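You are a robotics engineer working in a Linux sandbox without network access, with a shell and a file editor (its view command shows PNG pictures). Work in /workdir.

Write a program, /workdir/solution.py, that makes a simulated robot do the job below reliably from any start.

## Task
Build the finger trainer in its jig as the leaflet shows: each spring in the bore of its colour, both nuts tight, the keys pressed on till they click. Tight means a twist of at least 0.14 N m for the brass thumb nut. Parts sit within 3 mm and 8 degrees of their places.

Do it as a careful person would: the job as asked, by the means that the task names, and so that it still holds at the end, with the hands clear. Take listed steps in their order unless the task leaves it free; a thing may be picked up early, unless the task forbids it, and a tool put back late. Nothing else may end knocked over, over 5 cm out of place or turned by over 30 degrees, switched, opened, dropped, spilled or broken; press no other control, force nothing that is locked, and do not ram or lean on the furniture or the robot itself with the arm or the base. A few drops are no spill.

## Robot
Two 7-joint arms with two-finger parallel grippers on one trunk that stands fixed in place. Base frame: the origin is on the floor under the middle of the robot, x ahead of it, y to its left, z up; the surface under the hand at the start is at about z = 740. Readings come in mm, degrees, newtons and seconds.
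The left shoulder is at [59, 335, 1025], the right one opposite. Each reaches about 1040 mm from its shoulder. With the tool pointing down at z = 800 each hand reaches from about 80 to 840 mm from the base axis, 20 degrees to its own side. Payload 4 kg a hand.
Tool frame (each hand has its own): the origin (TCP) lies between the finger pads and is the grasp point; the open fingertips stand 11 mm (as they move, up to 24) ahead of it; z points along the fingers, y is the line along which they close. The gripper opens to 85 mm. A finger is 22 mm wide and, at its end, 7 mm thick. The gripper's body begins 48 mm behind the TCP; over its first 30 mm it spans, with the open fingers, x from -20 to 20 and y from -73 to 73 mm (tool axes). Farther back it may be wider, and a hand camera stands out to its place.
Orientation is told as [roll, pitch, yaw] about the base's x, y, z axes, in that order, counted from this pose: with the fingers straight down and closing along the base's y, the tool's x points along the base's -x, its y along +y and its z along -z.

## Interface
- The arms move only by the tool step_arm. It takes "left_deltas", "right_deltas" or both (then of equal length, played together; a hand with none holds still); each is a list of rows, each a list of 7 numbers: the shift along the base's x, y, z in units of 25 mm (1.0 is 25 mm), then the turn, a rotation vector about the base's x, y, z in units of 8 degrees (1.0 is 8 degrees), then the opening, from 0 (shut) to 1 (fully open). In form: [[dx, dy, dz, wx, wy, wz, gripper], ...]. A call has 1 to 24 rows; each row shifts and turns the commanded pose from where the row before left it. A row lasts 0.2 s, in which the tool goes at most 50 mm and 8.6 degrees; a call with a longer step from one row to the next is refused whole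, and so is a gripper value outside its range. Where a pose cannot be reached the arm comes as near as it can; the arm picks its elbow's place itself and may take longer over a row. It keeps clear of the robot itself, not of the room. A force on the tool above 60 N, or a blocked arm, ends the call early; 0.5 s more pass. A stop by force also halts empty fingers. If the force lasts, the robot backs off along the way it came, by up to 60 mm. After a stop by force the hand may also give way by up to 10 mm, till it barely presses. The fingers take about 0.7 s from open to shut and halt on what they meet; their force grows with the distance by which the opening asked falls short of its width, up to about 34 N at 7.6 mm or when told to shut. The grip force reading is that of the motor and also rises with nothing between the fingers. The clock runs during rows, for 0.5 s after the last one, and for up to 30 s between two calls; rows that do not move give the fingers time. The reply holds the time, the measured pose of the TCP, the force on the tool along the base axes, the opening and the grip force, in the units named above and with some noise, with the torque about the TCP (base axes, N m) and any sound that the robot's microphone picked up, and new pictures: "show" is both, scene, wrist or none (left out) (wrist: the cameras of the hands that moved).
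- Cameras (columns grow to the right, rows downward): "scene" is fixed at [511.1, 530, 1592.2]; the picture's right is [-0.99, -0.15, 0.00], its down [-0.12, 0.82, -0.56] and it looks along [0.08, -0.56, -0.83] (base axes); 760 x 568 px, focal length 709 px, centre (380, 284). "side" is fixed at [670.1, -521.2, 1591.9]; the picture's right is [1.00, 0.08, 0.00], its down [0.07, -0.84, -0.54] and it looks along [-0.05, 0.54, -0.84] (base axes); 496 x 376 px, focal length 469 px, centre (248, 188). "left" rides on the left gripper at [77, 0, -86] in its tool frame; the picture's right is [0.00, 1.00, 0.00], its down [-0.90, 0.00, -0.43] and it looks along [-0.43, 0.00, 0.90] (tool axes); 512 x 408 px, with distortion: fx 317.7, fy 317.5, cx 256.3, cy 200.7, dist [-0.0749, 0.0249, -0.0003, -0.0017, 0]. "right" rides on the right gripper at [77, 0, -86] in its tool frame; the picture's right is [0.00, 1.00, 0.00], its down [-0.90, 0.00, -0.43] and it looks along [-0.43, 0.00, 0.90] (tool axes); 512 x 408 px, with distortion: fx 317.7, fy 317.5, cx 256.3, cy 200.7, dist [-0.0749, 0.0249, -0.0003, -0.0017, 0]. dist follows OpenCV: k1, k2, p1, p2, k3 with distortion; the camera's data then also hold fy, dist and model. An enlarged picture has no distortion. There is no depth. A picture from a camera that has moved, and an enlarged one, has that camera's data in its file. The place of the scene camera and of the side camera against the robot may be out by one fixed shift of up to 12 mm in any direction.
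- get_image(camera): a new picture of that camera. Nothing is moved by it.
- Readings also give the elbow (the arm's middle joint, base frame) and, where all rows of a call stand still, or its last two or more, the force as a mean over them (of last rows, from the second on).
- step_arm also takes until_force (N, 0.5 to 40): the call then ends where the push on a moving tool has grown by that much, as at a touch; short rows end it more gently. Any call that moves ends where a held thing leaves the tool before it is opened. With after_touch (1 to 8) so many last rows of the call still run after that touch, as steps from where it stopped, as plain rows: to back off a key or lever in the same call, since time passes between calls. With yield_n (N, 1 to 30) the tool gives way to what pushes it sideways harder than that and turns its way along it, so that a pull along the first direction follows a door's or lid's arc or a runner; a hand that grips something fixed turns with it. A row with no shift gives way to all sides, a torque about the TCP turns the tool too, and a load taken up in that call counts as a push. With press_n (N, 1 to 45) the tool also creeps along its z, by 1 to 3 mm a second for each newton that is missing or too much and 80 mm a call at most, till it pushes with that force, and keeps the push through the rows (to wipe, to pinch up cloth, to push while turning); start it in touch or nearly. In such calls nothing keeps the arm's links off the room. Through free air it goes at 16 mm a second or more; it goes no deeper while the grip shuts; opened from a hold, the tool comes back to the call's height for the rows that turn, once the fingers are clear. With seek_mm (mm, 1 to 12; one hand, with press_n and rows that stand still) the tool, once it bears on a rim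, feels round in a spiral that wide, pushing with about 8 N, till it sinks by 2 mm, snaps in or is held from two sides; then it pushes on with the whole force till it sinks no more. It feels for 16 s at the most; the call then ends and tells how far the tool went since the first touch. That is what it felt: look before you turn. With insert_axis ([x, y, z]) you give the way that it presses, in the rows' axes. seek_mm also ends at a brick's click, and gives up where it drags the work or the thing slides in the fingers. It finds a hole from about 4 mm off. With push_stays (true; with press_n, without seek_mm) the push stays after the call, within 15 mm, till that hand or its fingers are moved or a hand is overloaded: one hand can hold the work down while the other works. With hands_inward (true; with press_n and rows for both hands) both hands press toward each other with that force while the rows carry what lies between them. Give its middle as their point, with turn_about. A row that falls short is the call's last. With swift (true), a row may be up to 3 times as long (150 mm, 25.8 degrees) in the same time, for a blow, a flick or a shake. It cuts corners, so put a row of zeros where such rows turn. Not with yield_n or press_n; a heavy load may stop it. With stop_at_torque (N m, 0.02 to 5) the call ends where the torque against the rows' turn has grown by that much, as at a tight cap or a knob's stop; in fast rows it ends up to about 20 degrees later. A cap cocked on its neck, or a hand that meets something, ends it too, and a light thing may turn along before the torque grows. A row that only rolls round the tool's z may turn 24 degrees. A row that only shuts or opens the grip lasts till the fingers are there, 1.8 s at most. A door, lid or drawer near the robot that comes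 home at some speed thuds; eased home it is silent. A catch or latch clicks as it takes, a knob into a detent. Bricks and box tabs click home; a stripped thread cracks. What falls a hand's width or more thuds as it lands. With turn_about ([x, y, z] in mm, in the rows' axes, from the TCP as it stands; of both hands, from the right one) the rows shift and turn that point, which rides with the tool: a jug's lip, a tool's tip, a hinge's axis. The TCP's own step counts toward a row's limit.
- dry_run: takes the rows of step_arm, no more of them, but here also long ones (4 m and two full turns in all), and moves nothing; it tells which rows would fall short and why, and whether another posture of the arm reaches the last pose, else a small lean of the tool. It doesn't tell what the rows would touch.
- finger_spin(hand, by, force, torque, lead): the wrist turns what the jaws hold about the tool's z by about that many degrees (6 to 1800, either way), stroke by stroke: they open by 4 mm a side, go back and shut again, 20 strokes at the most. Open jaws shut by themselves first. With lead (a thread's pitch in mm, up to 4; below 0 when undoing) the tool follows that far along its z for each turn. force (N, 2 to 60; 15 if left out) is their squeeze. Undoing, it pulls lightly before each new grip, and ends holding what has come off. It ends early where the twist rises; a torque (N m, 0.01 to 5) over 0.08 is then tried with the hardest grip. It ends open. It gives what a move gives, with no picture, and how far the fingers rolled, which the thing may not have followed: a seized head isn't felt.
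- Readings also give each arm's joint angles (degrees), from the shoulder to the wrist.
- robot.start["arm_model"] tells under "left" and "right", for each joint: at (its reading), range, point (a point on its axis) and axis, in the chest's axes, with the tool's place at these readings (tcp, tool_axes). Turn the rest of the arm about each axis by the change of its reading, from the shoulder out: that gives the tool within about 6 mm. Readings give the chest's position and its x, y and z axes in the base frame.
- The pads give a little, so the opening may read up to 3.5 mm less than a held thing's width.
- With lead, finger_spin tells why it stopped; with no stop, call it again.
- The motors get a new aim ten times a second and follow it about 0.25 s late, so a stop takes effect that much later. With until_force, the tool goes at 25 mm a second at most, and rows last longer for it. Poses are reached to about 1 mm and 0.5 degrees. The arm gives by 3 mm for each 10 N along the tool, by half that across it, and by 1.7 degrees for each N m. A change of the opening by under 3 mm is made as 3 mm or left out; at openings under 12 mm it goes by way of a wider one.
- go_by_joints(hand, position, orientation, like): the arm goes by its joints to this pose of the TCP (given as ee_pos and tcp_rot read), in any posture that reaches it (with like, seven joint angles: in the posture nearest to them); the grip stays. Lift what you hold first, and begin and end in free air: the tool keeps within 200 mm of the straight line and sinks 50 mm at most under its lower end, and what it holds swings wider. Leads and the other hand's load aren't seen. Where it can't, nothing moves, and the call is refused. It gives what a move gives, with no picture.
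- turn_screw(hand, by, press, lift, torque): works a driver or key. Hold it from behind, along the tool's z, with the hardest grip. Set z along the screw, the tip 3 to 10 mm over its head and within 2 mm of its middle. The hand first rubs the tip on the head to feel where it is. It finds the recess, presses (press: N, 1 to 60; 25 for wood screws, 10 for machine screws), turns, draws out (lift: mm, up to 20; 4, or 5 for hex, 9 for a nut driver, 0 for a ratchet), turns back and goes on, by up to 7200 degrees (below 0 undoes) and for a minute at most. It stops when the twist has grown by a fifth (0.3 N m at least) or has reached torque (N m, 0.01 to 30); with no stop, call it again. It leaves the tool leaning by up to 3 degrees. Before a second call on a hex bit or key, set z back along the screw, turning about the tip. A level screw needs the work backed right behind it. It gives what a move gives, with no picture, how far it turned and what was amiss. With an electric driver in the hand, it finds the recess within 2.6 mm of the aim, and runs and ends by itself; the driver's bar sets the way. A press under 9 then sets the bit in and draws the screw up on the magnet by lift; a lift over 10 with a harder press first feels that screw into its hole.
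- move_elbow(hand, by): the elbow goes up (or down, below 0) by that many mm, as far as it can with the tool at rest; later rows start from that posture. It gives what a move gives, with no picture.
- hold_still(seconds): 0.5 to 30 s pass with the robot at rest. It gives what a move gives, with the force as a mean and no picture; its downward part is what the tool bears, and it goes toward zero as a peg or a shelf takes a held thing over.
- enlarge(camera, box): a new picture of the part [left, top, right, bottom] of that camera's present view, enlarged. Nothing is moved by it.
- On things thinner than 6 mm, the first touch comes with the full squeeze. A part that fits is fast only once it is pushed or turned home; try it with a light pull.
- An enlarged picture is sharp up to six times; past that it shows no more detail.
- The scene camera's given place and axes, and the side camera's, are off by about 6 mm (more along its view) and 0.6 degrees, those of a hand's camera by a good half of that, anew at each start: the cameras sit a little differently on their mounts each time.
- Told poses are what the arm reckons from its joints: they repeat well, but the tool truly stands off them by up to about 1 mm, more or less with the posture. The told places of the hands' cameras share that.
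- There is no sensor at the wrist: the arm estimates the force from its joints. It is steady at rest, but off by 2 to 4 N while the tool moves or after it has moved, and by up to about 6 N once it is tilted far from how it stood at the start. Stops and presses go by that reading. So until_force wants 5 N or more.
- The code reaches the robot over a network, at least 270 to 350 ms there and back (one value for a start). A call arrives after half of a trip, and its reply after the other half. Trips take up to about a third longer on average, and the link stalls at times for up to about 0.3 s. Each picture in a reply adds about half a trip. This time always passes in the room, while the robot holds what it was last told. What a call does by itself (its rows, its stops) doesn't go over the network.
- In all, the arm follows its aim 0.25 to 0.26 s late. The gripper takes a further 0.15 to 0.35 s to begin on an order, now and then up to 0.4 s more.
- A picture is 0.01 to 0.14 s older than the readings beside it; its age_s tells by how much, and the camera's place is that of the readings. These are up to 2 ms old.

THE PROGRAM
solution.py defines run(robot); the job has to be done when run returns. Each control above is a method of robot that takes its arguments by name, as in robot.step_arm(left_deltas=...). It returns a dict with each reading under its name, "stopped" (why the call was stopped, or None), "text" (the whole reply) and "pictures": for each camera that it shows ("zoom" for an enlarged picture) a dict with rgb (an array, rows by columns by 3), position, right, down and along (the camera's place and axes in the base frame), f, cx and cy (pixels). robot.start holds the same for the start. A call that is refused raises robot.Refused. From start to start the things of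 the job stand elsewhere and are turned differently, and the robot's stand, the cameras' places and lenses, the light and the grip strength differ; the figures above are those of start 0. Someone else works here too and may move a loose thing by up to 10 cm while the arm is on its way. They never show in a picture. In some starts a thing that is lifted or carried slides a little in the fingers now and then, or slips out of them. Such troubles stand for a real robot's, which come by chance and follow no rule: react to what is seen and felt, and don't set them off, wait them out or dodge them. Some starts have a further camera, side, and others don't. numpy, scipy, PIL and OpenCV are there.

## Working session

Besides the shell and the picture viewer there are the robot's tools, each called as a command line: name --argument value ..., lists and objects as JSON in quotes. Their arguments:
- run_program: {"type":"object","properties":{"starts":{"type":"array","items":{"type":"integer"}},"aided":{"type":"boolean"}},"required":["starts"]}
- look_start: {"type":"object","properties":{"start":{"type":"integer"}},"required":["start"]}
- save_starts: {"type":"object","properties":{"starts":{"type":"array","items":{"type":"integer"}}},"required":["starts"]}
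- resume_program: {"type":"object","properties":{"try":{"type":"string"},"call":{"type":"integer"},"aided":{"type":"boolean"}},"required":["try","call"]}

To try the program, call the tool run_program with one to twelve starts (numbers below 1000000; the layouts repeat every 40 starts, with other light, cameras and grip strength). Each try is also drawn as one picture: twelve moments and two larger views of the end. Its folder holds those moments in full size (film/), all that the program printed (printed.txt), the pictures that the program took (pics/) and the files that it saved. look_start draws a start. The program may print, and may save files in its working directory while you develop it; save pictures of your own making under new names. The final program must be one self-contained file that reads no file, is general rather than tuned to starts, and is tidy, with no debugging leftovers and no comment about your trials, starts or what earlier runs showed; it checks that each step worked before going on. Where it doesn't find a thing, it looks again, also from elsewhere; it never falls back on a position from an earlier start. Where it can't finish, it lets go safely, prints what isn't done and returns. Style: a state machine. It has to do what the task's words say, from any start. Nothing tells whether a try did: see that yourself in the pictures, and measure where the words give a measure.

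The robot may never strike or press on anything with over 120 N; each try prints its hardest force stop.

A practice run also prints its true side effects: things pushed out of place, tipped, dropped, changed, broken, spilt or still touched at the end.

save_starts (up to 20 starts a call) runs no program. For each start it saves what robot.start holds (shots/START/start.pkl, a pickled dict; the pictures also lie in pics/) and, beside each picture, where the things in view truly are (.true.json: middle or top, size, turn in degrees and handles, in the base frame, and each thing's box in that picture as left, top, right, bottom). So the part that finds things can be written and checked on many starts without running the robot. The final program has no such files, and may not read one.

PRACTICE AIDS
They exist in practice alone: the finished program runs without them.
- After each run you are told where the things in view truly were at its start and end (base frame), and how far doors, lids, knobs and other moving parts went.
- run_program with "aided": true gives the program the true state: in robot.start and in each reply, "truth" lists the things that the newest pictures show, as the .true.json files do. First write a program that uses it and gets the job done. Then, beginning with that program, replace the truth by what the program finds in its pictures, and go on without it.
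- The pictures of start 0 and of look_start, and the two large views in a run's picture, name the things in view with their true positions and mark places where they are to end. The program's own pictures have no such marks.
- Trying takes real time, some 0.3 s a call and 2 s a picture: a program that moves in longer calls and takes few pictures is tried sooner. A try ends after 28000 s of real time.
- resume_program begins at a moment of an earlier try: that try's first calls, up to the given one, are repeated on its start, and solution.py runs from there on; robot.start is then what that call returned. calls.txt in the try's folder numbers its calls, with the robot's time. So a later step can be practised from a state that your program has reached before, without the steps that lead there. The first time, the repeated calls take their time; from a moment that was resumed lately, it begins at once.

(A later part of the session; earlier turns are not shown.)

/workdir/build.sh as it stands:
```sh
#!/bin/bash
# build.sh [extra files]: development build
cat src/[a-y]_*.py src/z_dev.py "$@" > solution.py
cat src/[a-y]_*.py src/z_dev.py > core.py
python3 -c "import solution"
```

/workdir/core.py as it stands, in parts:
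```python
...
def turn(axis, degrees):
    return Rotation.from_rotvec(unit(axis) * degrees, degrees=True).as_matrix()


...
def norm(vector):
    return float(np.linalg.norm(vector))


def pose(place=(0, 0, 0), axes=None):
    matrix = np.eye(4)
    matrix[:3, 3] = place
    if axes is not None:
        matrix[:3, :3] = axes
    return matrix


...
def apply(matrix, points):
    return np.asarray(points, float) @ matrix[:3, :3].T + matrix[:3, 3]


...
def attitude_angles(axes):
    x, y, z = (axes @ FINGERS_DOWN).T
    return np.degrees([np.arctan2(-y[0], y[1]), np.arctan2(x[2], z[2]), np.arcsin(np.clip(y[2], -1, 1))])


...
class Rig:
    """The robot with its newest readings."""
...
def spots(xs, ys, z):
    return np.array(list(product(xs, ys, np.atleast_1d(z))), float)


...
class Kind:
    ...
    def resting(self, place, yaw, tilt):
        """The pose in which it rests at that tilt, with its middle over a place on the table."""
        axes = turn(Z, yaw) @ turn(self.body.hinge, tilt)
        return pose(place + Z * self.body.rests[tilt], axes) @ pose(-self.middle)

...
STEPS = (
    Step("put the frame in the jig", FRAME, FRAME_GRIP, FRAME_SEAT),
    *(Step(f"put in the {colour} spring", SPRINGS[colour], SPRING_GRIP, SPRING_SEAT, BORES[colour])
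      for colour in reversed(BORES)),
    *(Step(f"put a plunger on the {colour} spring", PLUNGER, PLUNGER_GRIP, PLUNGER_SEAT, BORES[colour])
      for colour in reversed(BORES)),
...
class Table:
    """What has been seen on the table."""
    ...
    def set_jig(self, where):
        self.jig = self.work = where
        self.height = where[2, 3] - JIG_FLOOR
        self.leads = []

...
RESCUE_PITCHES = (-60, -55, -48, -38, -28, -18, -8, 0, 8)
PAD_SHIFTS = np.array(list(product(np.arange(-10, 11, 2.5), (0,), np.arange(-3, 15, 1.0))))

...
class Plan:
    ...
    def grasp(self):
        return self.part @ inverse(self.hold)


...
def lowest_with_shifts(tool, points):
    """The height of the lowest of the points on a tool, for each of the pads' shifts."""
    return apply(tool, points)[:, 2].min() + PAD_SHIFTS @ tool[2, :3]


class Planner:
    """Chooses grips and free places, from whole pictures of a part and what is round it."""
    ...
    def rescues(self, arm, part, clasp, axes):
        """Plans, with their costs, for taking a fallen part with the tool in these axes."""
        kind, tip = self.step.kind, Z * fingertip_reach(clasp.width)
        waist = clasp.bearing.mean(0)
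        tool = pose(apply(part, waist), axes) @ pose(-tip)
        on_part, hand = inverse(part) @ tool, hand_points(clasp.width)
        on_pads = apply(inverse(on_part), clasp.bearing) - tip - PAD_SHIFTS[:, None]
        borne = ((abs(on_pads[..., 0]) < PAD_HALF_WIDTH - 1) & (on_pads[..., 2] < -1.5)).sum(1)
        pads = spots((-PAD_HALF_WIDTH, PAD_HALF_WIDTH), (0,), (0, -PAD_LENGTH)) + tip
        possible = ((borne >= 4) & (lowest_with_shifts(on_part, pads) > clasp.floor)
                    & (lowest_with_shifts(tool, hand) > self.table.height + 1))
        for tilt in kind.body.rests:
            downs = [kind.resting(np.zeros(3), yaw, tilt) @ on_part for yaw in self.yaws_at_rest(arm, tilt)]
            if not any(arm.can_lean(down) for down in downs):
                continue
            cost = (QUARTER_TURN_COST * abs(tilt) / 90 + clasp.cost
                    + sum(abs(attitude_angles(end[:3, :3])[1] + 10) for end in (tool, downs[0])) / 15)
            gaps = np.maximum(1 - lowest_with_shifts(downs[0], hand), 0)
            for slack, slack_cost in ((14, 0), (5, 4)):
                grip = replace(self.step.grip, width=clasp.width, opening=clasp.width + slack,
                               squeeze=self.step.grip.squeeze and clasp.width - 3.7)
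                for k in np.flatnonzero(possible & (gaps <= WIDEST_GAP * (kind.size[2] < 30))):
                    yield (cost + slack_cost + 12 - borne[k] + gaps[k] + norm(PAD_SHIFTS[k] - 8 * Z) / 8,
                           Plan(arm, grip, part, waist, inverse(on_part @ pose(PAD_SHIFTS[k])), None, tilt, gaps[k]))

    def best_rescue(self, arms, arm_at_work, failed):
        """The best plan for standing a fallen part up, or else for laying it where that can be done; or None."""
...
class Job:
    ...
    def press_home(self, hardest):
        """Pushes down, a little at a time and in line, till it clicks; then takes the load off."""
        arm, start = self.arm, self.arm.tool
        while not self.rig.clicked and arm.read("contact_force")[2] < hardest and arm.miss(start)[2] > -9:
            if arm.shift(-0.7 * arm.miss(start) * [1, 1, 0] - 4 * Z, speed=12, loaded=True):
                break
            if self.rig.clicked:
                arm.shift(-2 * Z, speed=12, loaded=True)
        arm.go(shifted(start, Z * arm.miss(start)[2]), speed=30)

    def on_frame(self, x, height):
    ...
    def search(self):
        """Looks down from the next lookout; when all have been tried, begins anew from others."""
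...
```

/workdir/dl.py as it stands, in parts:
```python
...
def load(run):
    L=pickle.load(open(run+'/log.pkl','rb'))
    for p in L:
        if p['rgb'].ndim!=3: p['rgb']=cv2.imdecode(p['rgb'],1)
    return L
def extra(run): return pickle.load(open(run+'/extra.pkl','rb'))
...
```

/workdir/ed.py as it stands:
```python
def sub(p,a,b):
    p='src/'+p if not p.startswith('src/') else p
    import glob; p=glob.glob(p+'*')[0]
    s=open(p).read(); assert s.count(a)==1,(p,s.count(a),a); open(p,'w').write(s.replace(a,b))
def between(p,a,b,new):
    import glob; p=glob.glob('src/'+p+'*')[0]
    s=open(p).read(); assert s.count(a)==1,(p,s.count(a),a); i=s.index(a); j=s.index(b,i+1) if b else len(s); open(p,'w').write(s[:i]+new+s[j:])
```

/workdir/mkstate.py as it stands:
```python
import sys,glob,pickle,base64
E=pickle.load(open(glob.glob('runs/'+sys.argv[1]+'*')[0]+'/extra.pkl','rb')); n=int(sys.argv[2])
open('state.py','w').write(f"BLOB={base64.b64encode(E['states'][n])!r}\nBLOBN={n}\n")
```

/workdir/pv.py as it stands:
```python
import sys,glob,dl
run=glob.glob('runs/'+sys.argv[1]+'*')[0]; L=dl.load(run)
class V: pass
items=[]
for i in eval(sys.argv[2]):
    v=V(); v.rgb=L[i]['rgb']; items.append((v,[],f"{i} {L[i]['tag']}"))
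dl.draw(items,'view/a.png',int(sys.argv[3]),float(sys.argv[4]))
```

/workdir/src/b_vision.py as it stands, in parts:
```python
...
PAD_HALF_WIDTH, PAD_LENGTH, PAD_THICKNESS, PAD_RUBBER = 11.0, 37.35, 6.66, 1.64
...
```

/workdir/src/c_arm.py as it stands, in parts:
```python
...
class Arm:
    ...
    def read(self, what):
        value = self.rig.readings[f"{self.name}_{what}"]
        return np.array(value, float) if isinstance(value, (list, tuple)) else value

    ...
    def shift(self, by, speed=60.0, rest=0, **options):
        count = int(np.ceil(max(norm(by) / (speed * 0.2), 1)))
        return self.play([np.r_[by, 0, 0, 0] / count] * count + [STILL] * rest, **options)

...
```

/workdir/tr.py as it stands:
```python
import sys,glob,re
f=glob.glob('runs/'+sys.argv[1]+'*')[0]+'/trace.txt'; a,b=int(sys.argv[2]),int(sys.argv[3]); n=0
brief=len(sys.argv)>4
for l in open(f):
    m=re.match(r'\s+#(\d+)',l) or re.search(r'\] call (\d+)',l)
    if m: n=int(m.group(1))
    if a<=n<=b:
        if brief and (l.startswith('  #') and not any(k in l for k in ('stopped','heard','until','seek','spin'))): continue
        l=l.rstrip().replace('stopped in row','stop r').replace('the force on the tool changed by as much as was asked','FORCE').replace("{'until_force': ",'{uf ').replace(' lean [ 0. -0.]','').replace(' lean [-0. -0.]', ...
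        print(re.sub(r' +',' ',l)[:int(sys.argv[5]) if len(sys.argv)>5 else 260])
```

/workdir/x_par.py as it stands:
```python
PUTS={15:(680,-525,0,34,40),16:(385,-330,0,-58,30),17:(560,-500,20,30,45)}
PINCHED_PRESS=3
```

```bash
cd /workdir && grep -E "^  #374" runs/032_start109/trace.txt | cut -c1-500; grep -A3 "^MEASURE \[press" runs/032_start109/trace.txt | grep fit; python3 - <<'E'
import glob,re,numpy as np
R=[];F=[]
for f in glob.glob('runs/02[58]_*/trace.txt'):
    L=open(f).read().split('\n')
    for i,l in enumerate(L):
        if l.startswith('MEASURE [press'):
            z=[float(re.search(r'\[\s*\S+\s+\S+\s+(\S+?)\s*\]',x).group(1)) for x in L[i+2:i+4] if 'fit' in x]
            if len(z)==2: R.append(z[1]-z[0]-70.5)
        if 'snap' in l: F.append((float(re.search(r'F\[.*?,.*?,(.*?)\]',l).group(1)),'seek' in l, 'until' in l))
print(np.round(sorted(R),1)); print(sorted(F))
E
```

```text
  #374 963.2 r  2x [0. 0. 0.] {'press_n': 6, 'seek_mm': 3} -> [704.7, -16.2, 851.3] [-0.1, 17.6, -90.0] F[-1.0, -1.4, 0.6] w18.6 stopped in row 2 (right hand): it sank and bears again, or is held from two sides the right tool went since the first touch: [2.5, 1.3, -4.4] | heard: snap
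    fit3 pic3 built_outline [701.19  -0.8  749.81] yaw -90.8 lean [ 0. -0.] q0.97
    fit4 pic4 key_outline [701.33  10.8  826.37] yaw -90.8 lean [ 0. -0.] q0.84
    fit6 pic6 built_outline [700.28  -1.82 749.72] yaw -90.7 lean [ 0. -0.] q1.00
    fit7 pic7 key_outline [700.41   9.08 819.91] yaw -90.7 lean [ 0. -0.] q0.86
    fit13 pic14 built_outline [701.2   -0.68 749.84] yaw -90.4 lean [ 0. -0.] q0.97
    fit14 pic15 key_outline [701.11 -11.58 821.1 ] yaw -90.4 lean [ 0. -0.] q0.91
    fit20 pic22 built_outline [701.59  -0.29 749.83] yaw -90.4 lean [ 0. -0.] q0.97
    fit21 pic23 key_outline [701.37 -32.94 826.88] yaw -90.4 lean [ 0. -0.] q1.00
    fit23 pic25 built_outline [701.78  -0.49 749.79] yaw -90.4 lean [ 0. -0.] q0.97
    fit24 pic26 key_outline [701.57 -33.15 820.63] yaw -90.4 lean [ 0. -0.] q0.80
[-0.5 -0.5 -0.3 -0.2 -0.2 -0.2 -0.1 -0.1 -0.1 -0.1 -0.  -0.   0.   0.
  0.   0.   0.1  0.1  0.1  0.2  0.2  0.2  0.2  0.2  0.2  0.3  0.3  0.3
  0.3  0.3  0.3  0.4  0.4  0.4  0.4  0.4  0.5  0.5  0.5  0.5  0.5  0.6
  0.6  0.6  0.6  0.7  0.7  0.7  0.8  0.8  0.8  0.8  0.8  0.8  0.8  0.9
  0.9  0.9  0.9  0.9  0.9  0.9  1.   1.   1.   1.1  1.2]
[(5.2, False, False), (5.7, False, False), (5.7, False, False), (6.2, False, False), (6.2, False, False), (6.3, False, False), (6.4, False, False), (6.5, False, False), (6.6, False, False), (6.6, False, False), (6.6, False, False), (6.9, False, False), (6.9, False, False), (7.0, False, False), (7.2, False, False), (7.3, False, False), (7.6, False, False), (7.8, False, False), (7.8, False, False), (7.9, False, False), (8.1, False, False), (8.2, False, False), (8.2, False, False), (8.3, False, False), (8.3, False, False), (8.3, False, False), (8.4, False, False), (8.5, False, False), (8.6, False, False), (8.6, False, False), (8.6, False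, False), (8.8, False, False), (8.9, False, False), (9.0, False, False), (9.0, False, False), (9.0, False, False), (9.1, False, False), (9.3, False, False), (9.4, False, False), (9.4, False, False), (9.4, False, False), (9.4, False, False), (9.5, False, False), (9.5, False, False), (9.7, False, False), (9.7, False, False), (9.7, False, False), (10.0, False, False), (10.2, False, False), (10.2, False, False), (10.3, False, False), (10.3, False, False), (10.3, False, False), (10.3, False, False), (10.6, False, False), (10.8, False, False), (10.8, False, False), (11.0, False, False), (11.1, False, False), (11.2, False, False), (11.2, False, False), (11.3, False, False), (11.4, False, False), (11.4, False, False), (11.5, False, False), (11.8, False, False), (12.5, False, False)]
```

```bash
cd /workdir && python3 - <<'E'
from ed import *
sub('g_',"""                break
            if self.rig.clicked:
                arm.shift(-2 * Z, speed=12, loaded=True)
""","""                break
        if self.rig.clicked:
            arm.shift(-2 * Z, speed=12, loaded=True)
""")
E
echo "CHAOS=range(9); P=0.5; LAST=8; SALT=0" > x_par.py; ./build.sh x_chaos.py x_par.py
```

```text
(no output)
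```

run_program --starts '[3,4,107,84,96,87,12,20]' --aided true

```text
start 3: the program ran to its end; ended at 994 s after 662 calls; force stops 0; side effects: none; picture: runs/033_start3/film.png
truly, at the start (base frame, mm): black trainer frame middle [857.0, 64.0, 775.0], turned -96.0 degrees; silver guide plate middle [773.0, -55.0, 755.0], turned -99.0 degrees; yellow spring middle [671.0, 288.0, 776.0], turned -60.0 degrees; white plunger middle [574.0, 348.0, 765.0], turned -60.0 degrees; red spring middle [621.0, 375.0, 776.0], turned -60.0 degrees; white plunger middle [599.0, 305.0, 765.0], turned -60.0 degrees; green spring middle [696.0, 245.0, 776.0], turned -60.0 degrees; white plunger middle [624.0, 262.0, 765.0], turned -60.0 degrees; blue spring middle [646.0, 332.0, 776.0], turned -60.0 degrees; white plunger middle [649.0, 218.0, 765.0], turned -60.0 degrees; teal finger key middle [601.0, -145.0, 747.0], turned -103.0 degrees; teal finger key middle [595.0, -274.0, 747.0], turned -120.0 degrees; teal finger key middle [646.0, -173.0, 747.0], turned -80.0 degrees; teal finger key middle [696.0, -182.0, 747.0], turned -63.0 degrees; brass thumb nut middle [767.0, -227.0, 752.0], turned -53.0 degrees; brass thumb nut middle [591.0, -317.0, 752.0], turned -100.0 degrees
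truly, at the end (base frame, mm): black trainer frame middle [699.0, 0.0, 785.0], turned -90.0 degrees; silver guide plate middle [773.0, -55.0, 755.0], turned -99.0 degrees; yellow spring middle [700.0, 32.0, 778.0], turned -60.0 degrees; white plunger middle [700.0, 33.0, 807.0], turned -109.0 degrees; red spring middle [700.0, 11.0, 778.0], turned 138.0 degrees; white plunger middle [700.0, 11.0, 807.0], turned -43.0 degrees; green spring middle [700.0, -11.0, 778.0], turned -60.0 degrees; white plunger middle [700.0, -12.0, 807.0], turned -110.0 degrees; blue spring middle [700.0, -34.0, 778.0], turned -60.0 degrees; white plunger middle [700.0, -34.0, 807.0], turned -161.0 degrees; teal finger key middle [601.0, -145.0, 747.0], turned -103.0 degrees; teal finger key middle [595.0, -274.0, 747.0], turned -120.0 degrees; teal finger key middle [646.0, -173.0, 747.0], turned -80.0 degrees; teal finger key middle [696.0, -182.0, 747.0], turned -63.0 degrees; brass thumb nut middle [767.0, -227.0, 752.0], turned -53.0 degrees; brass thumb nut middle [591.0, -317.0, 752.0], turned -100.0 degrees
The finger trainer is built.
[drop0] 0:AIM>LOST@27 0:(90>90) 0:(90>0) [drop3] 3:AIM>LOST@163 3:(90>90) 3:(90>0) 4:SURVEY>FIND@246 4:SURVEY>FIND@256 [drop5] 5:AIM>LOST@285 5:SURVEY>FIND@297 5:SURVEY>FIND@306 5:(97>97) 5:(97>0) 6:FIND>FIND@377 6:FIND>FIND@379 6:FIND>FIND@381 6:SURVEY>FIND@390 6:SURVEY>FIND@399 [drop6] 6:AIM>LOST@415 6:SURVEY>FIND@427 6:SURVEY>FIND@436 6:FIND>FIND@438 6:FIND>FIND@440 6:FIND>FIND@443 6:(97>97) 6:(97>0) 7:FIND>FIND@515 7:FIND>FIND@517 7:SURVEY>FIND@526 7:FIND>FIND@528 7:FIND>FIND@530 [drop7] 7:AIM>LOST@546 [drop8] 8:AIM>LOST@592 8:(97>97) 8:(97>0) | sim 994s real 965s calls 662

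start 4: the program ran to its end; ended at 1069 s after 669 calls; force stops 0; side effects: none; picture: runs/033_start4/film.png
truly, at the start (base frame, mm): black trainer frame middle [767.0, 87.0, 775.0], turned -89.0 degrees; silver guide plate middle [811.0, -159.0, 755.0], turned -59.0 degrees; yellow spring middle [757.0, 278.0, 776.0], turned -88.0 degrees; white plunger middle [699.0, 376.0, 765.0], turned -88.0 degrees; red spring middle [753.0, 378.0, 776.0], turned -88.0 degrees; white plunger middle [701.0, 326.0, 765.0], turned -88.0 degrees; green spring middle [759.0, 228.0, 776.0], turned -88.0 degrees; white plunger middle [703.0, 276.0, 765.0], turned -88.0 degrees; blue spring middle [755.0, 328.0, 776.0], turned -88.0 degrees; white plunger middle [705.0, 226.0, 765.0], turned -88.0 degrees; teal finger key middle [766.0, -50.0, 747.0], turned -57.0 degrees; teal finger key middle [604.0, -265.0, 747.0], turned -95.0 degrees; teal finger key middle [718.0, -200.0, 747.0], turned -54.0 degrees; teal finger key middle [595.0, -170.0, 747.0], turned -78.0 degrees; brass thumb nut middle [645.0, -337.0, 752.0], turned -116.0 degrees; brass thumb nut middle [715.0, -312.0, 752.0], turned -123.0 degrees
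truly, at the end (base frame, mm): black trainer frame middle [701.0, 0.0, 785.0], turned -90.0 degrees; silver guide plate middle [811.0, -159.0, 755.0], turned -59.0 degrees; yellow spring middle [701.0, 33.0, 778.0], turned -87.0 degrees; white plunger middle [701.0, 33.0, 807.0], turned -15.0 degrees; red spring middle [701.0, 11.0, 778.0], turned 164.0 degrees; white plunger middle [701.0, 10.0, 807.0], turned -110.0 degrees; green spring middle [701.0, -11.0, 778.0], turned 43.0 degrees; white plunger middle [701.0, -34.0, 807.0], turned -95.0 degrees; blue spring middle [701.0, -33.0, 778.0], turned -97.0 degrees; white plunger middle [701.0, -12.0, 807.0], turned 65.0 degrees; teal finger key middle [766.0, -50.0, 747.0], turned -57.0 degrees; teal finger key middle [604.0, -265.0, 747.0], turned -95.0 degrees; teal finger key middle [718.0, -200.0, 747.0], turned -54.0 degrees; teal finger key middle [595.0, -170.0, 747.0], turned -78.0 degrees; brass thumb nut middle [645.0, -337.0, 752.0], turned -116.0 degrees; brass thumb nut middle [715.0, -312.0, 752.0], turned -123.0 degrees
The finger trainer is built.
[drop0] 0:AIM>LOST@28 [drop1] 1:AIM>LOST@78 [drop2] 2:AIM>LOST@118 2:(90>90) 2:(90>0) [drop3] 3:AIM>LOST@200 3:(90>90) 3:(90>0) [drop5] 5:AIM>LOST@300 6:SURVEY>FIND@336 6:SURVEY>FIND@345 6:(97>97) 6:(97>0) 7:FIND>FIND@416 7:SURVEY>FIND@425 7:FIND>FIND@427 [drop7] 7:AIM>LOST@443 7:(97>0) 7:FIND>FIND@473 7:(97>97) 7:(97>0) 8:FIND>FIND@545 8:SURVEY>FIND@554 8:SURVEY>FIND@563 8:SURVEY>FIND@572 8:SURVEY>FIND@581 8:FIND>FIND@583 [drop8] 8:AIM>LOST@599 8:(97>97) 8:(97>0) | sim 1069s real 1045s calls 669

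start 107: the program ran to its end; ended at 1410 s after 859 calls; force stops 0; side effects: none; picture: runs/033_start107/film.png
truly, at the start (base frame, mm): black trainer frame middle [835.0, 95.0, 775.0], turned -107.0 degrees; silver guide plate middle [802.0, -171.0, 755.0], turned -76.0 degrees; yellow spring middle [732.0, 279.0, 776.0], turned -100.0 degrees; white plunger middle [697.0, 388.0, 765.0], turned -100.0 degrees; red spring middle [750.0, 378.0, 776.0], turned -100.0 degrees; white plunger middle [688.0, 338.0, 765.0], turned -100.0 degrees; green spring middle [723.0, 230.0, 776.0], turned -100.0 degrees; white plunger middle [679.0, 289.0, 765.0], turned -100.0 degrees; blue spring middle [741.0, 329.0, 776.0], turned -100.0 degrees; white plunger middle [670.0, 240.0, 765.0], turned -100.0 degrees; teal finger key middle [599.0, -69.0, 747.0], turned -67.0 degrees; teal finger key middle [606.0, -107.0, 747.0], turned -93.0 degrees; teal finger key middle [671.0, -207.0, 747.0], turned -63.0 degrees; teal finger key middle [727.0, -184.0, 747.0], turned -71.0 degrees; brass thumb nut middle [576.0, -180.0, 752.0], turned -56.0 degrees; brass thumb nut middle [726.0, -311.0, 752.0], turned -120.0 degrees
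truly, at the end (base frame, mm): black trainer frame middle [699.0, 0.0, 785.0], turned -90.0 degrees; silver guide plate middle [802.0, -171.0, 755.0], turned -76.0 degrees; yellow spring middle [700.0, 33.0, 778.0], turned -118.0 degrees; white plunger middle [700.0, 34.0, 807.0], turned 106.0 degrees; red spring middle [700.0, 11.0, 778.0], turned -161.0 degrees; white plunger middle [700.0, 11.0, 807.0], turned -104.0 degrees; green spring middle [700.0, -11.0, 778.0], turned -89.0 degrees; white plunger middle [700.0, -11.0, 807.0], turned 94.0 degrees; blue spring middle [700.0, -33.0, 778.0], turned -104.0 degrees; white plunger middle [699.0, -33.0, 807.0], turned -100.0 degrees; teal finger key middle [579.0, -93.0, 747.0], turned -101.0 degrees; teal finger key middle [606.0, -107.0, 747.0], turned -93.0 degrees; teal finger key middle [671.0, -207.0, 747.0], turned -63.0 degrees; teal finger key middle [727.0, -184.0, 747.0], turned -71.0 degrees; brass thumb nut middle [576.0, -180.0, 752.0], turned -56.0 degrees; brass thumb nut middle [726.0, -311.0, 752.0], turned -120.0 degrees
The finger trainer is built.
[drop0] 0:AIM>LOST@30 0:(90>90) 0:(90>0) 0:AIM>LOST@90 0:(77>-90) 0:(90>0) [drop1] 1:AIM>LOST@184 1:(89>90) 1:(90>0) [drop2] 2:AIM>LOST@266 2:PICK>FIND@285 2:(88>90) 2:(90>0) [drop3] 3:AIM>LOST@364 3:(90>90) 3:(92>0) 4:SURVEY>FIND@449 4:SURVEY>FIND@459 [drop4] 4:AIM>LOST@470 [drop6] 6:AIM>LOST@531 6:SURVEY>FIND@543 6:(97>97) 6:(97>0) 7:FIND>FIND@613 7:SURVEY>FIND@622 7:FIND>FIND@624 7:FIND>FIND@627 7:SURVEY>FIND@636 7:FIND>FIND@639 7:SURVEY>FIND@648 7:SURVEY>FIND@657 7:SURVEY>FIND@666 8:SURVEY>FIND@700 8:FIND>FIND@702 8:FIND>FIND@705 [drop8] 8:AIM>LOST@721 8:(97>97) 8:(97>0) 8:AIM>LOST@783 8:(97>97) 8:(97>0) | sim 1410s real 1352s calls 859

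start 84: the program ran to its end; ended at 808 s after 509 calls; force stops 0; side effects: none; picture: runs/033_start84/film.png
truly, at the start (base frame, mm): black trainer frame middle [767.0, 87.0, 775.0], turned -89.0 degrees; silver guide plate middle [811.0, -159.0, 755.0], turned -59.0 degrees; yellow spring middle [757.0, 278.0, 776.0], turned -88.0 degrees; white plunger middle [699.0, 376.0, 765.0], turned -88.0 degrees; red spring middle [753.0, 378.0, 776.0], turned -88.0 degrees; white plunger middle [701.0, 326.0, 765.0], turned -88.0 degrees; green spring middle [759.0, 228.0, 776.0], turned -88.0 degrees; white plunger middle [703.0, 276.0, 765.0], turned -88.0 degrees; blue spring middle [755.0, 328.0, 776.0], turned -88.0 degrees; white plunger middle [705.0, 226.0, 765.0], turned -88.0 degrees; teal finger key middle [766.0, -50.0, 747.0], turned -57.0 degrees; teal finger key middle [604.0, -265.0, 747.0], turned -95.0 degrees; teal finger key middle [718.0, -200.0, 747.0], turned -54.0 degrees; teal finger key middle [595.0, -170.0, 747.0], turned -78.0 degrees; brass thumb nut middle [645.0, -337.0, 752.0], turned -116.0 degrees; brass thumb nut middle [715.0, -312.0, 752.0], turned -123.0 degrees
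truly, at the end (base frame, mm): black trainer frame middle [699.0, 0.0, 785.0], turned -90.0 degrees; silver guide plate middle [811.0, -159.0, 755.0], turned -59.0 degrees; yellow spring middle [699.0, 33.0, 778.0], turned -103.0 degrees; white plunger middle [699.0, 11.0, 807.0], turned -88.0 degrees; red spring middle [699.0, 11.0, 778.0], turned -103.0 degrees; white plunger middle [699.0, -11.0, 807.0], turned -81.0 degrees; green spring middle [699.0, -11.0, 778.0], turned -104.0 degrees; white plunger middle [700.0, 33.0, 807.0], turned -118.0 degrees; blue spring middle [700.0, -33.0, 778.0], turned -107.0 degrees; white plunger middle [700.0, -33.0, 807.0], turned -154.0 degrees; teal finger key middle [766.0, -50.0, 747.0], turned -57.0 degrees; teal finger key middle [604.0, -265.0, 747.0], turned -95.0 degrees; teal finger key middle [718.0, -200.0, 747.0], turned -54.0 degrees; teal finger key middle [595.0, -170.0, 747.0], turned -78.0 degrees; brass thumb nut middle [645.0, -337.0, 752.0], turned -116.0 degrees; brass thumb nut middle [715.0, -312.0, 752.0], turned -123.0 degrees
The finger trainer is built.
[drop0] 0:AIM>LOST@30 0:(90>90) 0:(90>0) [drop1] 1:AIM>LOST@124 [drop5] 5:AIM>LOST@220 5:(97>97) 5:(97>0) 6:FIND>FIND@293 6:FIND>FIND@296 6:SURVEY>FIND@306 6:SURVEY>FIND@315 [drop6] 6:AIM>LOST@331 7:SURVEY>FIND@371 7:SURVEY>FIND@381 7:SURVEY>FIND@390 7:FIND>FIND@392 7:FIND>FIND@394 7:SURVEY>FIND@403 7:SURVEY>FIND@412 8:FIND>FIND@440 8:(96>97) 8:(97>0) | sim 808s real 777s calls 509

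start 96: the program ran to its end; ended at 575 s after 378 calls; force stops 0; side effects: none; picture: runs/033_start96/film.png
truly, at the start (base frame, mm): black trainer frame middle [798.0, 120.0, 775.0], turned -71.0 degrees; silver guide plate middle [792.0, -187.0, 755.0], turned -79.0 degrees; yellow spring middle [694.0, 272.0, 776.0], turned -91.0 degrees; white plunger middle [642.0, 373.0, 765.0], turned -91.0 degrees; red spring middle [696.0, 372.0, 776.0], turned -91.0 degrees; white plunger middle [641.0, 323.0, 765.0], turned -91.0 degrees; green spring middle [693.0, 222.0, 776.0], turned -91.0 degrees; white plunger middle [640.0, 273.0, 765.0], turned -91.0 degrees; blue spring middle [695.0, 322.0, 776.0], turned -91.0 degrees; white plunger middle [639.0, 223.0, 765.0], turned -91.0 degrees; teal finger key middle [670.0, -187.0, 747.0], turned -63.0 degrees; teal finger key middle [572.0, -141.0, 747.0], turned -101.0 degrees; teal finger key middle [650.0, -99.0, 747.0], turned -66.0 degrees; teal finger key middle [695.0, -254.0, 747.0], turned -61.0 degrees; brass thumb nut middle [535.0, -260.0, 752.0], turned -56.0 degrees; brass thumb nut middle [720.0, -346.0, 752.0], turned -64.0 degrees
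truly, at the end (base frame, mm): black trainer frame middle [700.0, -1.0, 785.0], turned -90.0 degrees; silver guide plate middle [792.0, -187.0, 755.0], turned -79.0 degrees; yellow spring middle [700.0, 32.0, 778.0], turned 132.0 degrees; white plunger middle [700.0, 32.0, 807.0], turned -94.0 degrees; red spring middle [700.0, 10.0, 778.0], turned -91.0 degrees; white plunger middle [700.0, 10.0, 807.0], turned -93.0 degrees; green spring middle [700.0, -12.0, 778.0], turned -91.0 degrees; white plunger middle [700.0, -12.0, 807.0], turned -95.0 degrees; blue spring middle [700.0, -34.0, 778.0], turned -91.0 degrees; white plunger middle [700.0, -34.0, 807.0], turned -91.0 degrees; teal finger key middle [670.0, -187.0, 747.0], turned -63.0 degrees; teal finger key middle [572.0, -141.0, 747.0], turned -101.0 degrees; teal finger key middle [650.0, -99.0, 747.0], turned -66.0 degrees; teal finger key middle [695.0, -254.0, 747.0], turned -61.0 degrees; brass thumb nut middle [535.0, -260.0, 752.0], turned -56.0 degrees; brass thumb nut middle [720.0, -346.0, 752.0], turned -64.0 degrees
The finger trainer is built.
[drop4] 4:AIM>LOST@119 4:(90>90) 4:(90>0) [drop6] 6:AIM>LOST@220 7:FIND>FIND@250 7:SURVEY>FIND@259 7:SURVEY>FIND@268 7:FIND>FIND@270 7:SURVEY>FIND@279 7:SURVEY>FIND@288 7:FIND>FIND@290 7:SURVEY>FIND@300 7:SURVEY>FIND@309 7:FIND>FIND@311 7:FIND>FIND@313 7:SURVEY>FIND@322 7:FIND>FIND@324 | sim 575s real 570s calls 378

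start 87: the program ran to its end; ended at 830 s after 527 calls; force stops 0; side effects: none; picture: runs/033_start87/film.png
truly, at the start (base frame, mm): black trainer frame middle [847.0, 68.0, 775.0], turned -77.0 degrees; silver guide plate middle [792.0, -164.0, 755.0], turned -106.0 degrees; yellow spring middle [661.0, 226.0, 776.0], turned -103.0 degrees; white plunger middle [630.0, 336.0, 765.0], turned -103.0 degrees; red spring middle [682.0, 324.0, 776.0], turned -103.0 degrees; white plunger middle [619.0, 287.0, 765.0], turned -103.0 degrees; green spring middle [650.0, 177.0, 776.0], turned -103.0 degrees; white plunger middle [608.0, 238.0, 765.0], turned -103.0 degrees; blue spring middle [671.0, 275.0, 776.0], turned -103.0 degrees; white plunger middle [597.0, 189.0, 765.0], turned -103.0 degrees; teal finger key middle [666.0, -175.0, 747.0], turned -85.0 degrees; teal finger key middle [619.0, -251.0, 747.0], turned -116.0 degrees; teal finger key middle [620.0, -168.0, 747.0], turned -96.0 degrees; teal finger key middle [635.0, -130.0, 747.0], turned -74.0 degrees; brass thumb nut middle [551.0, -236.0, 752.0], turned -61.0 degrees; brass thumb nut middle [767.0, -329.0, 752.0], turned -89.0 degrees
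truly, at the end (base frame, mm): black trainer frame middle [700.0, 0.0, 785.0], turned -90.0 degrees; silver guide plate middle [792.0, -164.0, 755.0], turned -106.0 degrees; yellow spring middle [700.0, 33.0, 778.0], turned -103.0 degrees; white plunger middle [701.0, 33.0, 807.0], turned -104.0 degrees; red spring middle [700.0, 11.0, 778.0], turned -104.0 degrees; white plunger middle [700.0, 11.0, 807.0], turned -111.0 degrees; green spring middle [700.0, -11.0, 778.0], turned -77.0 degrees; white plunger middle [700.0, -11.0, 807.0], turned -16.0 degrees; blue spring middle [700.0, -33.0, 778.0], turned -103.0 degrees; white plunger middle [700.0, -33.0, 807.0], turned 64.0 degrees; teal finger key middle [666.0, -175.0, 747.0], turned -85.0 degrees; teal finger key middle [619.0, -251.0, 747.0], turned -116.0 degrees; teal finger key middle [620.0, -168.0, 747.0], turned -96.0 degrees; teal finger key middle [635.0, -130.0, 747.0], turned -74.0 degrees; brass thumb nut middle [551.0, -236.0, 752.0], turned -61.0 degrees; brass thumb nut middle [767.0, -329.0, 752.0], turned -89.0 degrees
The finger trainer is built.
[drop2] 2:AIM>LOST@72 2:SURVEY>FIND@84 2:SURVEY>FIND@93 [drop3] 3:AIM>LOST@130 5:FIND>FIND@182 5:FIND>FIND@185 [drop5] 5:AIM>LOST@195 5:(97>97) 5:(97>0) 6:FIND>FIND@267 6:SURVEY>FIND@276 6:SURVEY>FIND@285 6:FIND>FIND@287 [drop6] 6:AIM>LOST@303 6:SURVEY>FIND@315 6:SURVEY>FIND@324 6:(97>0) 7:FIND>FIND@372 7:SURVEY>FIND@381 7:SURVEY>FIND@390 7:FIND>FIND@392 [drop7] 7:AIM>LOST@408 7:(94>97) 7:(97>0) 8:FIND>FIND@479 8:SURVEY>FIND@488 8:SURVEY>FIND@497 8:FIND>FIND@499 | sim 830s real 858s calls 527

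start 12: the program ran to its end; ended at 178 s after 118 calls; force stops 0; side effects: none; picture: runs/033_start12/film.png
truly, at the start (base frame, mm): black trainer frame middle [837.0, 155.0, 775.0], turned -90.0 degrees; silver guide plate middle [832.0, -148.0, 755.0], turned -71.0 degrees; yellow spring middle [615.0, 168.0, 776.0], turned -90.0 degrees; white plunger middle [561.0, 268.0, 765.0], turned -90.0 degrees; red spring middle [615.0, 268.0, 776.0], turned -90.0 degrees; white plunger middle [561.0, 218.0, 765.0], turned -90.0 degrees; green spring middle [615.0, 118.0, 776.0], turned -90.0 degrees; white plunger middle [561.0, 168.0, 765.0], turned -90.0 degrees; blue spring middle [615.0, 218.0, 776.0], turned -90.0 degrees; white plunger middle [561.0, 118.0, 765.0], turned -90.0 degrees; teal finger key middle [579.0, -85.0, 747.0], turned -122.0 degrees; teal finger key middle [695.0, -146.0, 747.0], turned -104.0 degrees; teal finger key middle [610.0, -140.0, 747.0], turned -58.0 degrees; teal finger key middle [763.0, -233.0, 747.0], turned -95.0 degrees; brass thumb nut middle [605.0, -285.0, 752.0], turned -86.0 degrees; brass thumb nut middle [686.0, -304.0, 752.0], turned -105.0 degrees
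truly, at the end (base frame, mm): black trainer frame middle [882.0, 167.0, 752.0], turned -96.0 degrees; silver guide plate middle [832.0, -148.0, 755.0], turned -71.0 degrees; yellow spring middle [615.0, 168.0, 776.0], turned -90.0 degrees; white plunger middle [561.0, 268.0, 765.0], turned -90.0 degrees; red spring middle [615.0, 268.0, 776.0], turned -90.0 degrees; white plunger middle [561.0, 218.0, 765.0], turned -90.0 degrees; green spring middle [615.0, 118.0, 776.0], turned -90.0 degrees; white plunger middle [561.0, 168.0, 765.0], turned -90.0 degrees; blue spring middle [615.0, 218.0, 776.0], turned -90.0 degrees; white plunger middle [561.0, 118.0, 765.0], turned -90.0 degrees; teal finger key middle [579.0, -85.0, 747.0], turned -122.0 degrees; teal finger key middle [695.0, -146.0, 747.0], turned -104.0 degrees; teal finger key middle [610.0, -140.0, 747.0], turned -58.0 degrees; teal finger key middle [763.0, -233.0, 747.0], turned -95.0 degrees; brass thumb nut middle [605.0, -285.0, 752.0], turned -86.0 degrees; brass thumb nut middle [686.0, -304.0, 752.0], turned -105.0 degrees
Stopped: no frame is to be seen that can be taken. Not done: put the frame in the jig; put in the blue spring; put in the green spring; put in the red spring; put in the yellow spring; put a plunger on the blue spring; put a plunger on the green spring; put a plunger on the red spring; put a plunger on the yellow spring; put on the guide plate; put on the nut at the square end; put on the nut at the round end; tighten the nut at the square end; tighten the nut at the round end; press on the key over the yellow spring; press on the key over the red spring; press on the key over the green spring; press on the key over the blue spring
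[drop0] 0:AIM>LOST@29 0:SURVEY>FIND@43 0:FIND>FIND@45 0:FIND>FIND@51 0:SURVEY>FIND@96 0:SURVEY>FIND@105 | sim 178s real 166s calls 118

start 20: the program ran to its end; ended at 869 s after 507 calls; force stops 0; side effects: none; picture: runs/033_start20/film.png
truly, at the start (base frame, mm): black trainer frame middle [763.0, 144.0, 775.0], turned -98.0 degrees; silver guide plate middle [809.0, -29.0, 755.0], turned -71.0 degrees; yellow spring middle [636.0, 257.0, 776.0], turned -66.0 degrees; white plunger middle [546.0, 326.0, 765.0], turned -66.0 degrees; red spring middle [595.0, 348.0, 776.0], turned -66.0 degrees; white plunger middle [566.0, 281.0, 765.0], turned -66.0 degrees; green spring middle [656.0, 211.0, 776.0], turned -66.0 degrees; white plunger middle [587.0, 235.0, 765.0], turned -66.0 degrees; blue spring middle [616.0, 303.0, 776.0], turned -66.0 degrees; white plunger middle [607.0, 189.0, 765.0], turned -66.0 degrees; teal finger key middle [604.0, -202.0, 747.0], turned -65.0 degrees; teal finger key middle [592.0, -133.0, 747.0], turned -113.0 degrees; teal finger key middle [711.0, -136.0, 747.0], turned -91.0 degrees; teal finger key middle [787.0, -184.0, 747.0], turned -117.0 degrees; brass thumb nut middle [639.0, -287.0, 752.0], turned -106.0 degrees; brass thumb nut middle [599.0, -256.0, 752.0], turned -119.0 degrees
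truly, at the end (base frame, mm): black trainer frame middle [700.0, -1.0, 785.0], turned -90.0 degrees; silver guide plate middle [809.0, -29.0, 755.0], turned -71.0 degrees; yellow spring middle [699.0, 32.0, 778.0], turned 20.0 degrees; white plunger middle [699.0, 32.0, 807.0], turned -72.0 degrees; red spring middle [700.0, 10.0, 778.0], turned 165.0 degrees; white plunger middle [700.0, 10.0, 807.0], turned -66.0 degrees; green spring middle [700.0, -12.0, 778.0], turned -74.0 degrees; white plunger middle [700.0, -12.0, 807.0], turned -66.0 degrees; blue spring middle [700.0, -34.0, 778.0], turned -66.0 degrees; white plunger middle [701.0, -34.0, 807.0], turned -66.0 degrees; teal finger key middle [604.0, -202.0, 747.0], turned -65.0 degrees; teal finger key middle [592.0, -133.0, 747.0], turned -113.0 degrees; teal finger key middle [711.0, -136.0, 747.0], turned -91.0 degrees; teal finger key middle [787.0, -184.0, 747.0], turned -117.0 degrees; brass thumb nut middle [639.0, -287.0, 752.0], turned -106.0 degrees; brass thumb nut middle [599.0, -256.0, 752.0], turned -119.0 degrees
The finger trainer is built.
[drop0] 0:AIM>LOST@29 0:(90>90) 0:(90>0) [drop2] 2:AIM>LOST@140 [drop3] 3:AIM>LOST@178 3:(90>90) 3:(90>0) [drop4] 4:AIM>LOST@263 4:SURVEY>FIND@275 4:SURVEY>FIND@284 4:(90>0) 5:FIND>FIND@337 [drop8] 8:AIM>LOST@410 8:(97>0) 8:FIND>FIND@439 8:(97>97) 8:(97>0) | sim 869s real 826s calls 507
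```

```bash
cd /workdir; grep -lE "leant|blocked" runs/033*/trace.txt; python3 tr.py 033_start12 24 118 b 200 | grep -v "^FIND\|^SEARCH"; python3 - <<'E'
import glob,dl
L=dl.load(glob.glob('runs/033_start12')[0]); print([(i,p['call'],p['tag']) for i,p in enumerate(L)][10:26])
E
python3 pv.py 033_start12 "range(13,22)" 3 0.9
```

```text
 #25 38.6 l 8x [ -1.2 0.5 -32.6] {uf 8} -> [830.6, 220.8, 802.3] [0.1, 22, 180] F[1.2, -0.3, 0.6] w29.6
 TRUTH [([837, 156, 807], -90, 0)]
AIM [put the frame in the jig] call 27 t=41
CHAOS 0 0 10
 TRUTH [([882, 167, 752], -96, 90)]
LOST [put the frame in the jig] call 29 t=45
 TRUTH [([882, 167, 752], -96, 90)]
SURVEY [put the frame in the jig] call 34 t=52
 fit14 pic17 any_pose lead [881.36 167.72 740.56] [([882.6, 166.5, 752.8], 90), ([882.6, 166.5, 752.8], 90), ([882.8, 166.5, 752.7], 90)]
 TRUTH [([882, 167, 752], -96, 90)]
SURVEY [put the frame in the jig] call 87 t=132
 fit15 pic43 any_pose lead [863.13 169.28 740.56] [([882.8, 166.4, 753], 90), ([883.1, 166.4, 752.9], 89)]
 TRUTH [([882, 167, 752], -96, 90)]
SURVEY [put the frame in the jig] call 98 t=146
 fit16 pic50 any_pose lead [612.88 252.27 740.56] []
 TRUTH [([882, 167, 752], -96, 90)]
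GIVE_UP [put the frame in the jig] call 117 t=174
FINISH [put the frame in the jig] call 117 t=174
[(10, 21, 'find frame'), (11, 22, 'find frame'), (12, 24, 'pick frame'), (13, 32, 'lost frame'), (14, 34, 'find frame'), (15, 35, 'survey frame'), (16, 37, 'survey frame'), (17, 38, 'survey frame'), (18, 40, 'survey frame'), (19, 41, 'survey frame'), (20, 43, 'survey frame'), (21, 45, 'find frame'), (22, 47, 'search frame'), (23, 49, 'search frame'), (24, 51, 'find frame'), (25, 54, 'search frame')]
```

View /workdir/view/a.png

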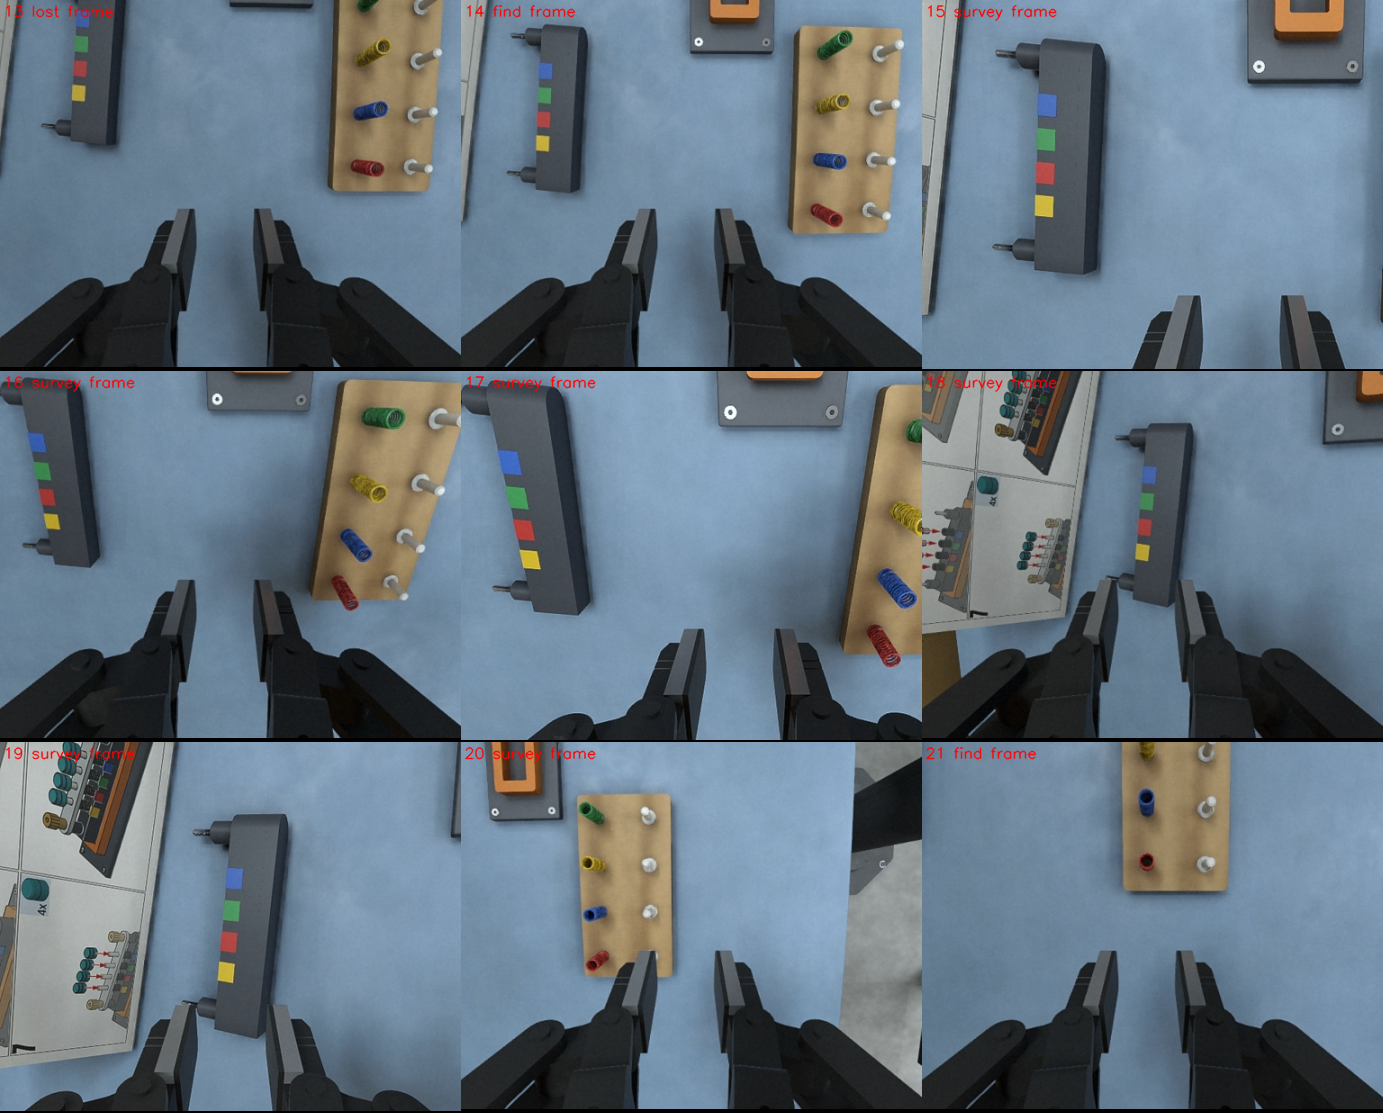

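```bash
cd /workdir && python3 - <<'E'
from ed import *
sub('f_',"""        pads = spots((-PAD_HALF_WIDTH, PAD_HALF_WIDTH), (0,), (0, -PAD_LENGTH)) + tip
        possible = ((borne >= 4) & (lowest_with_shifts(on_part, pads) > clasp.floor)
                    & (lowest_with_shifts(tool, hand) > self.table.height + 1))
""","""        pads = apply(on_part, PAD_RIM + tip + PAD_SHIFTS[:, None])
        fouled = (pads[..., 2] < clasp.floor) & (np.linalg.norm((pads - waist)[..., :2], axis=-1) < kind.size[1] + 3)
        possible = (borne >= 4) & ~fouled.any(1) & (lowest_with_shifts(tool, hand) > self.table.height + 1)
""")
sub('f_',"PAD_SHIFTS = np.array(","PAD_RIM = spots((-PAD_HALF_WIDTH, 0, PAD_HALF_WIDTH), (0,), np.linspace(-PAD_LENGTH, 0, 25))\nPAD_SHIFTS = np.array(")
E
./build.sh; cat t26.py; python3 - <<'E'
import pickle,glob
E=pickle.load(open('runs/033_start12/extra.pkl','rb')); print(sorted(E['states'])[:14])
E
```

```text
from core import *
import pickle,collections
class Fake:
    def __init__(s,i): s.start=pickle.load(open(f'shots/{i}/start.pkl','rb'))
rig=Rig(Fake(0)); tb=Table(); tb.set_jig(pose([700,0,750],turn(Z,-90))); arm=rig.right
for st in (STEPS[-1],STEPS[10],STEPS[5],STEPS[1]):
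  kind=st.kind
  for tilt in kind.body.rests:
    if tilt==0: continue
    pl=Planner(tb,[],st,np.eye(4)); P=kind.resting(np.array([580,-60,740.]),pl.yaws_at_rest(arm,tilt)[0],tilt); pl.part=P
    best={}
    for part,clasp,way,pitch in product(pl.alike_poses(),st.grip.clasps,(1,-1),RESCUE_PITCHES):
        line=way*part[:3,:3]@clasp.across; tool=pose(apply(part,clasp.bearing.mean(0)),attitude(heading(line)-90,pitch,90-angle_between(line,Z)))
        if not arm.reaches(tool@pose(-Z*25)): continue
        for c,p in pl.rescues(arm,part,clasp,tool[:3,:3]):
            c2=c+pl.crowding(p.grasp,p.grip.opening)*4+strain(arm,p.grasp)
            if c2<best.get(p.rest,(1e9,))[0]: best[p.rest]=(round(float(c2),1),attitude_angles(p.grasp[:3,:3]).round().tolist(),p.grip.width,round(float(p.gap),1))
    print(kind.name,tilt,best)
[12, 14, 17, 19, 22, 27, 29, 32, 43, 45, 47, 49, 51, 54]
```

```bash
cd /workdir && python3 mkstate.py 033_start12 32 && echo "CHAOS=(); P=0; LAST=0; SALT=0" > x_par.py && ./build.sh state.py x_chaos.py x_par.py && cat > t35.py <<'E'
from core import *
import pickle,collections,sys
class Fake:
    def __init__(s,i): s.start=pickle.load(open(f'shots/{i}/start.pkl','rb'))
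rig=Rig(Fake(0)); tb=Table(); tb.set_jig(pose([700,0,750],turn(Z,-90)))
for st in (STEPS[0],STEPS[5],STEPS[1],STEPS[10],STEPS[-1]):
  kind=st.kind; tilt=[t for t in kind.body.rests if t%180][0]
  for x in (850,880,910):
    s=''
    for yaw in range(0,360,30):
      P=kind.resting(np.array([x,170,740.]),yaw,tilt); pl=Planner(tb,[],st,P); p=pl.best_rescue(rig.arms,rig.left,[])
      s+=' '+('   -' if p is None else '%4.0f'%attitude_angles(p.grasp[:3,:3])[1])
    print(kind.name[:7].ljust(7),x,s,flush=True)
E
timeout 550 python3 t35.py
```

```text
frame   850   -18  -18  -18  -18  -28  -18  -28  -18  -18  -18  -18  -28
frame   880   -28  -38  -28  -28  -38  -28  -28  -18  -18  -18  -18  -28
frame   910   -38  -38  -28  -28  -28  -38  -38  -28  -28  -28  -28  -38
plunger 850   -18  -28  -28  -18  -38  -28  -28  -28  -18  -28  -28  -18
plunger 880   -28  -38  -38  -28  -38  -28  -28  -38  -28  -28  -38  -28
plunger 910   -28  -38  -38  -38  -38  -38  -38  -38  -38  -38    -  -38
blue sp 850   -18  -28  -18  -18  -28  -18  -18  -28  -18  -18  -28  -18
blue sp 880   -28  -38  -28  -28  -38  -28  -28  -38  -28  -28  -38  -28
blue sp 910   -28  -38  -38  -38    -  -38  -28  -38  -38  -38    -  -38
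nut     850   -28  -28  -28  -18  -38  -18  -18  -28  -28  -18  -38  -28
nut     880   -28  -38  -28  -28  -38  -28  -28  -38  -28  -28  -38  -28
nut     910   -38    -  -38  -38  -38  -38  -38  -38  -38  -38  -38  -38
key     850   -18  -28  -18  -18  -38  -18  -18  -28  -18  -18  -38  -18
key     880   -28  -38  -28  -28  -38  -28  -28  -38  -28  -28  -38  -28
key     910   -38  -38  -38  -38  -38  -38  -38  -38  -38  -38  -38  -38
```

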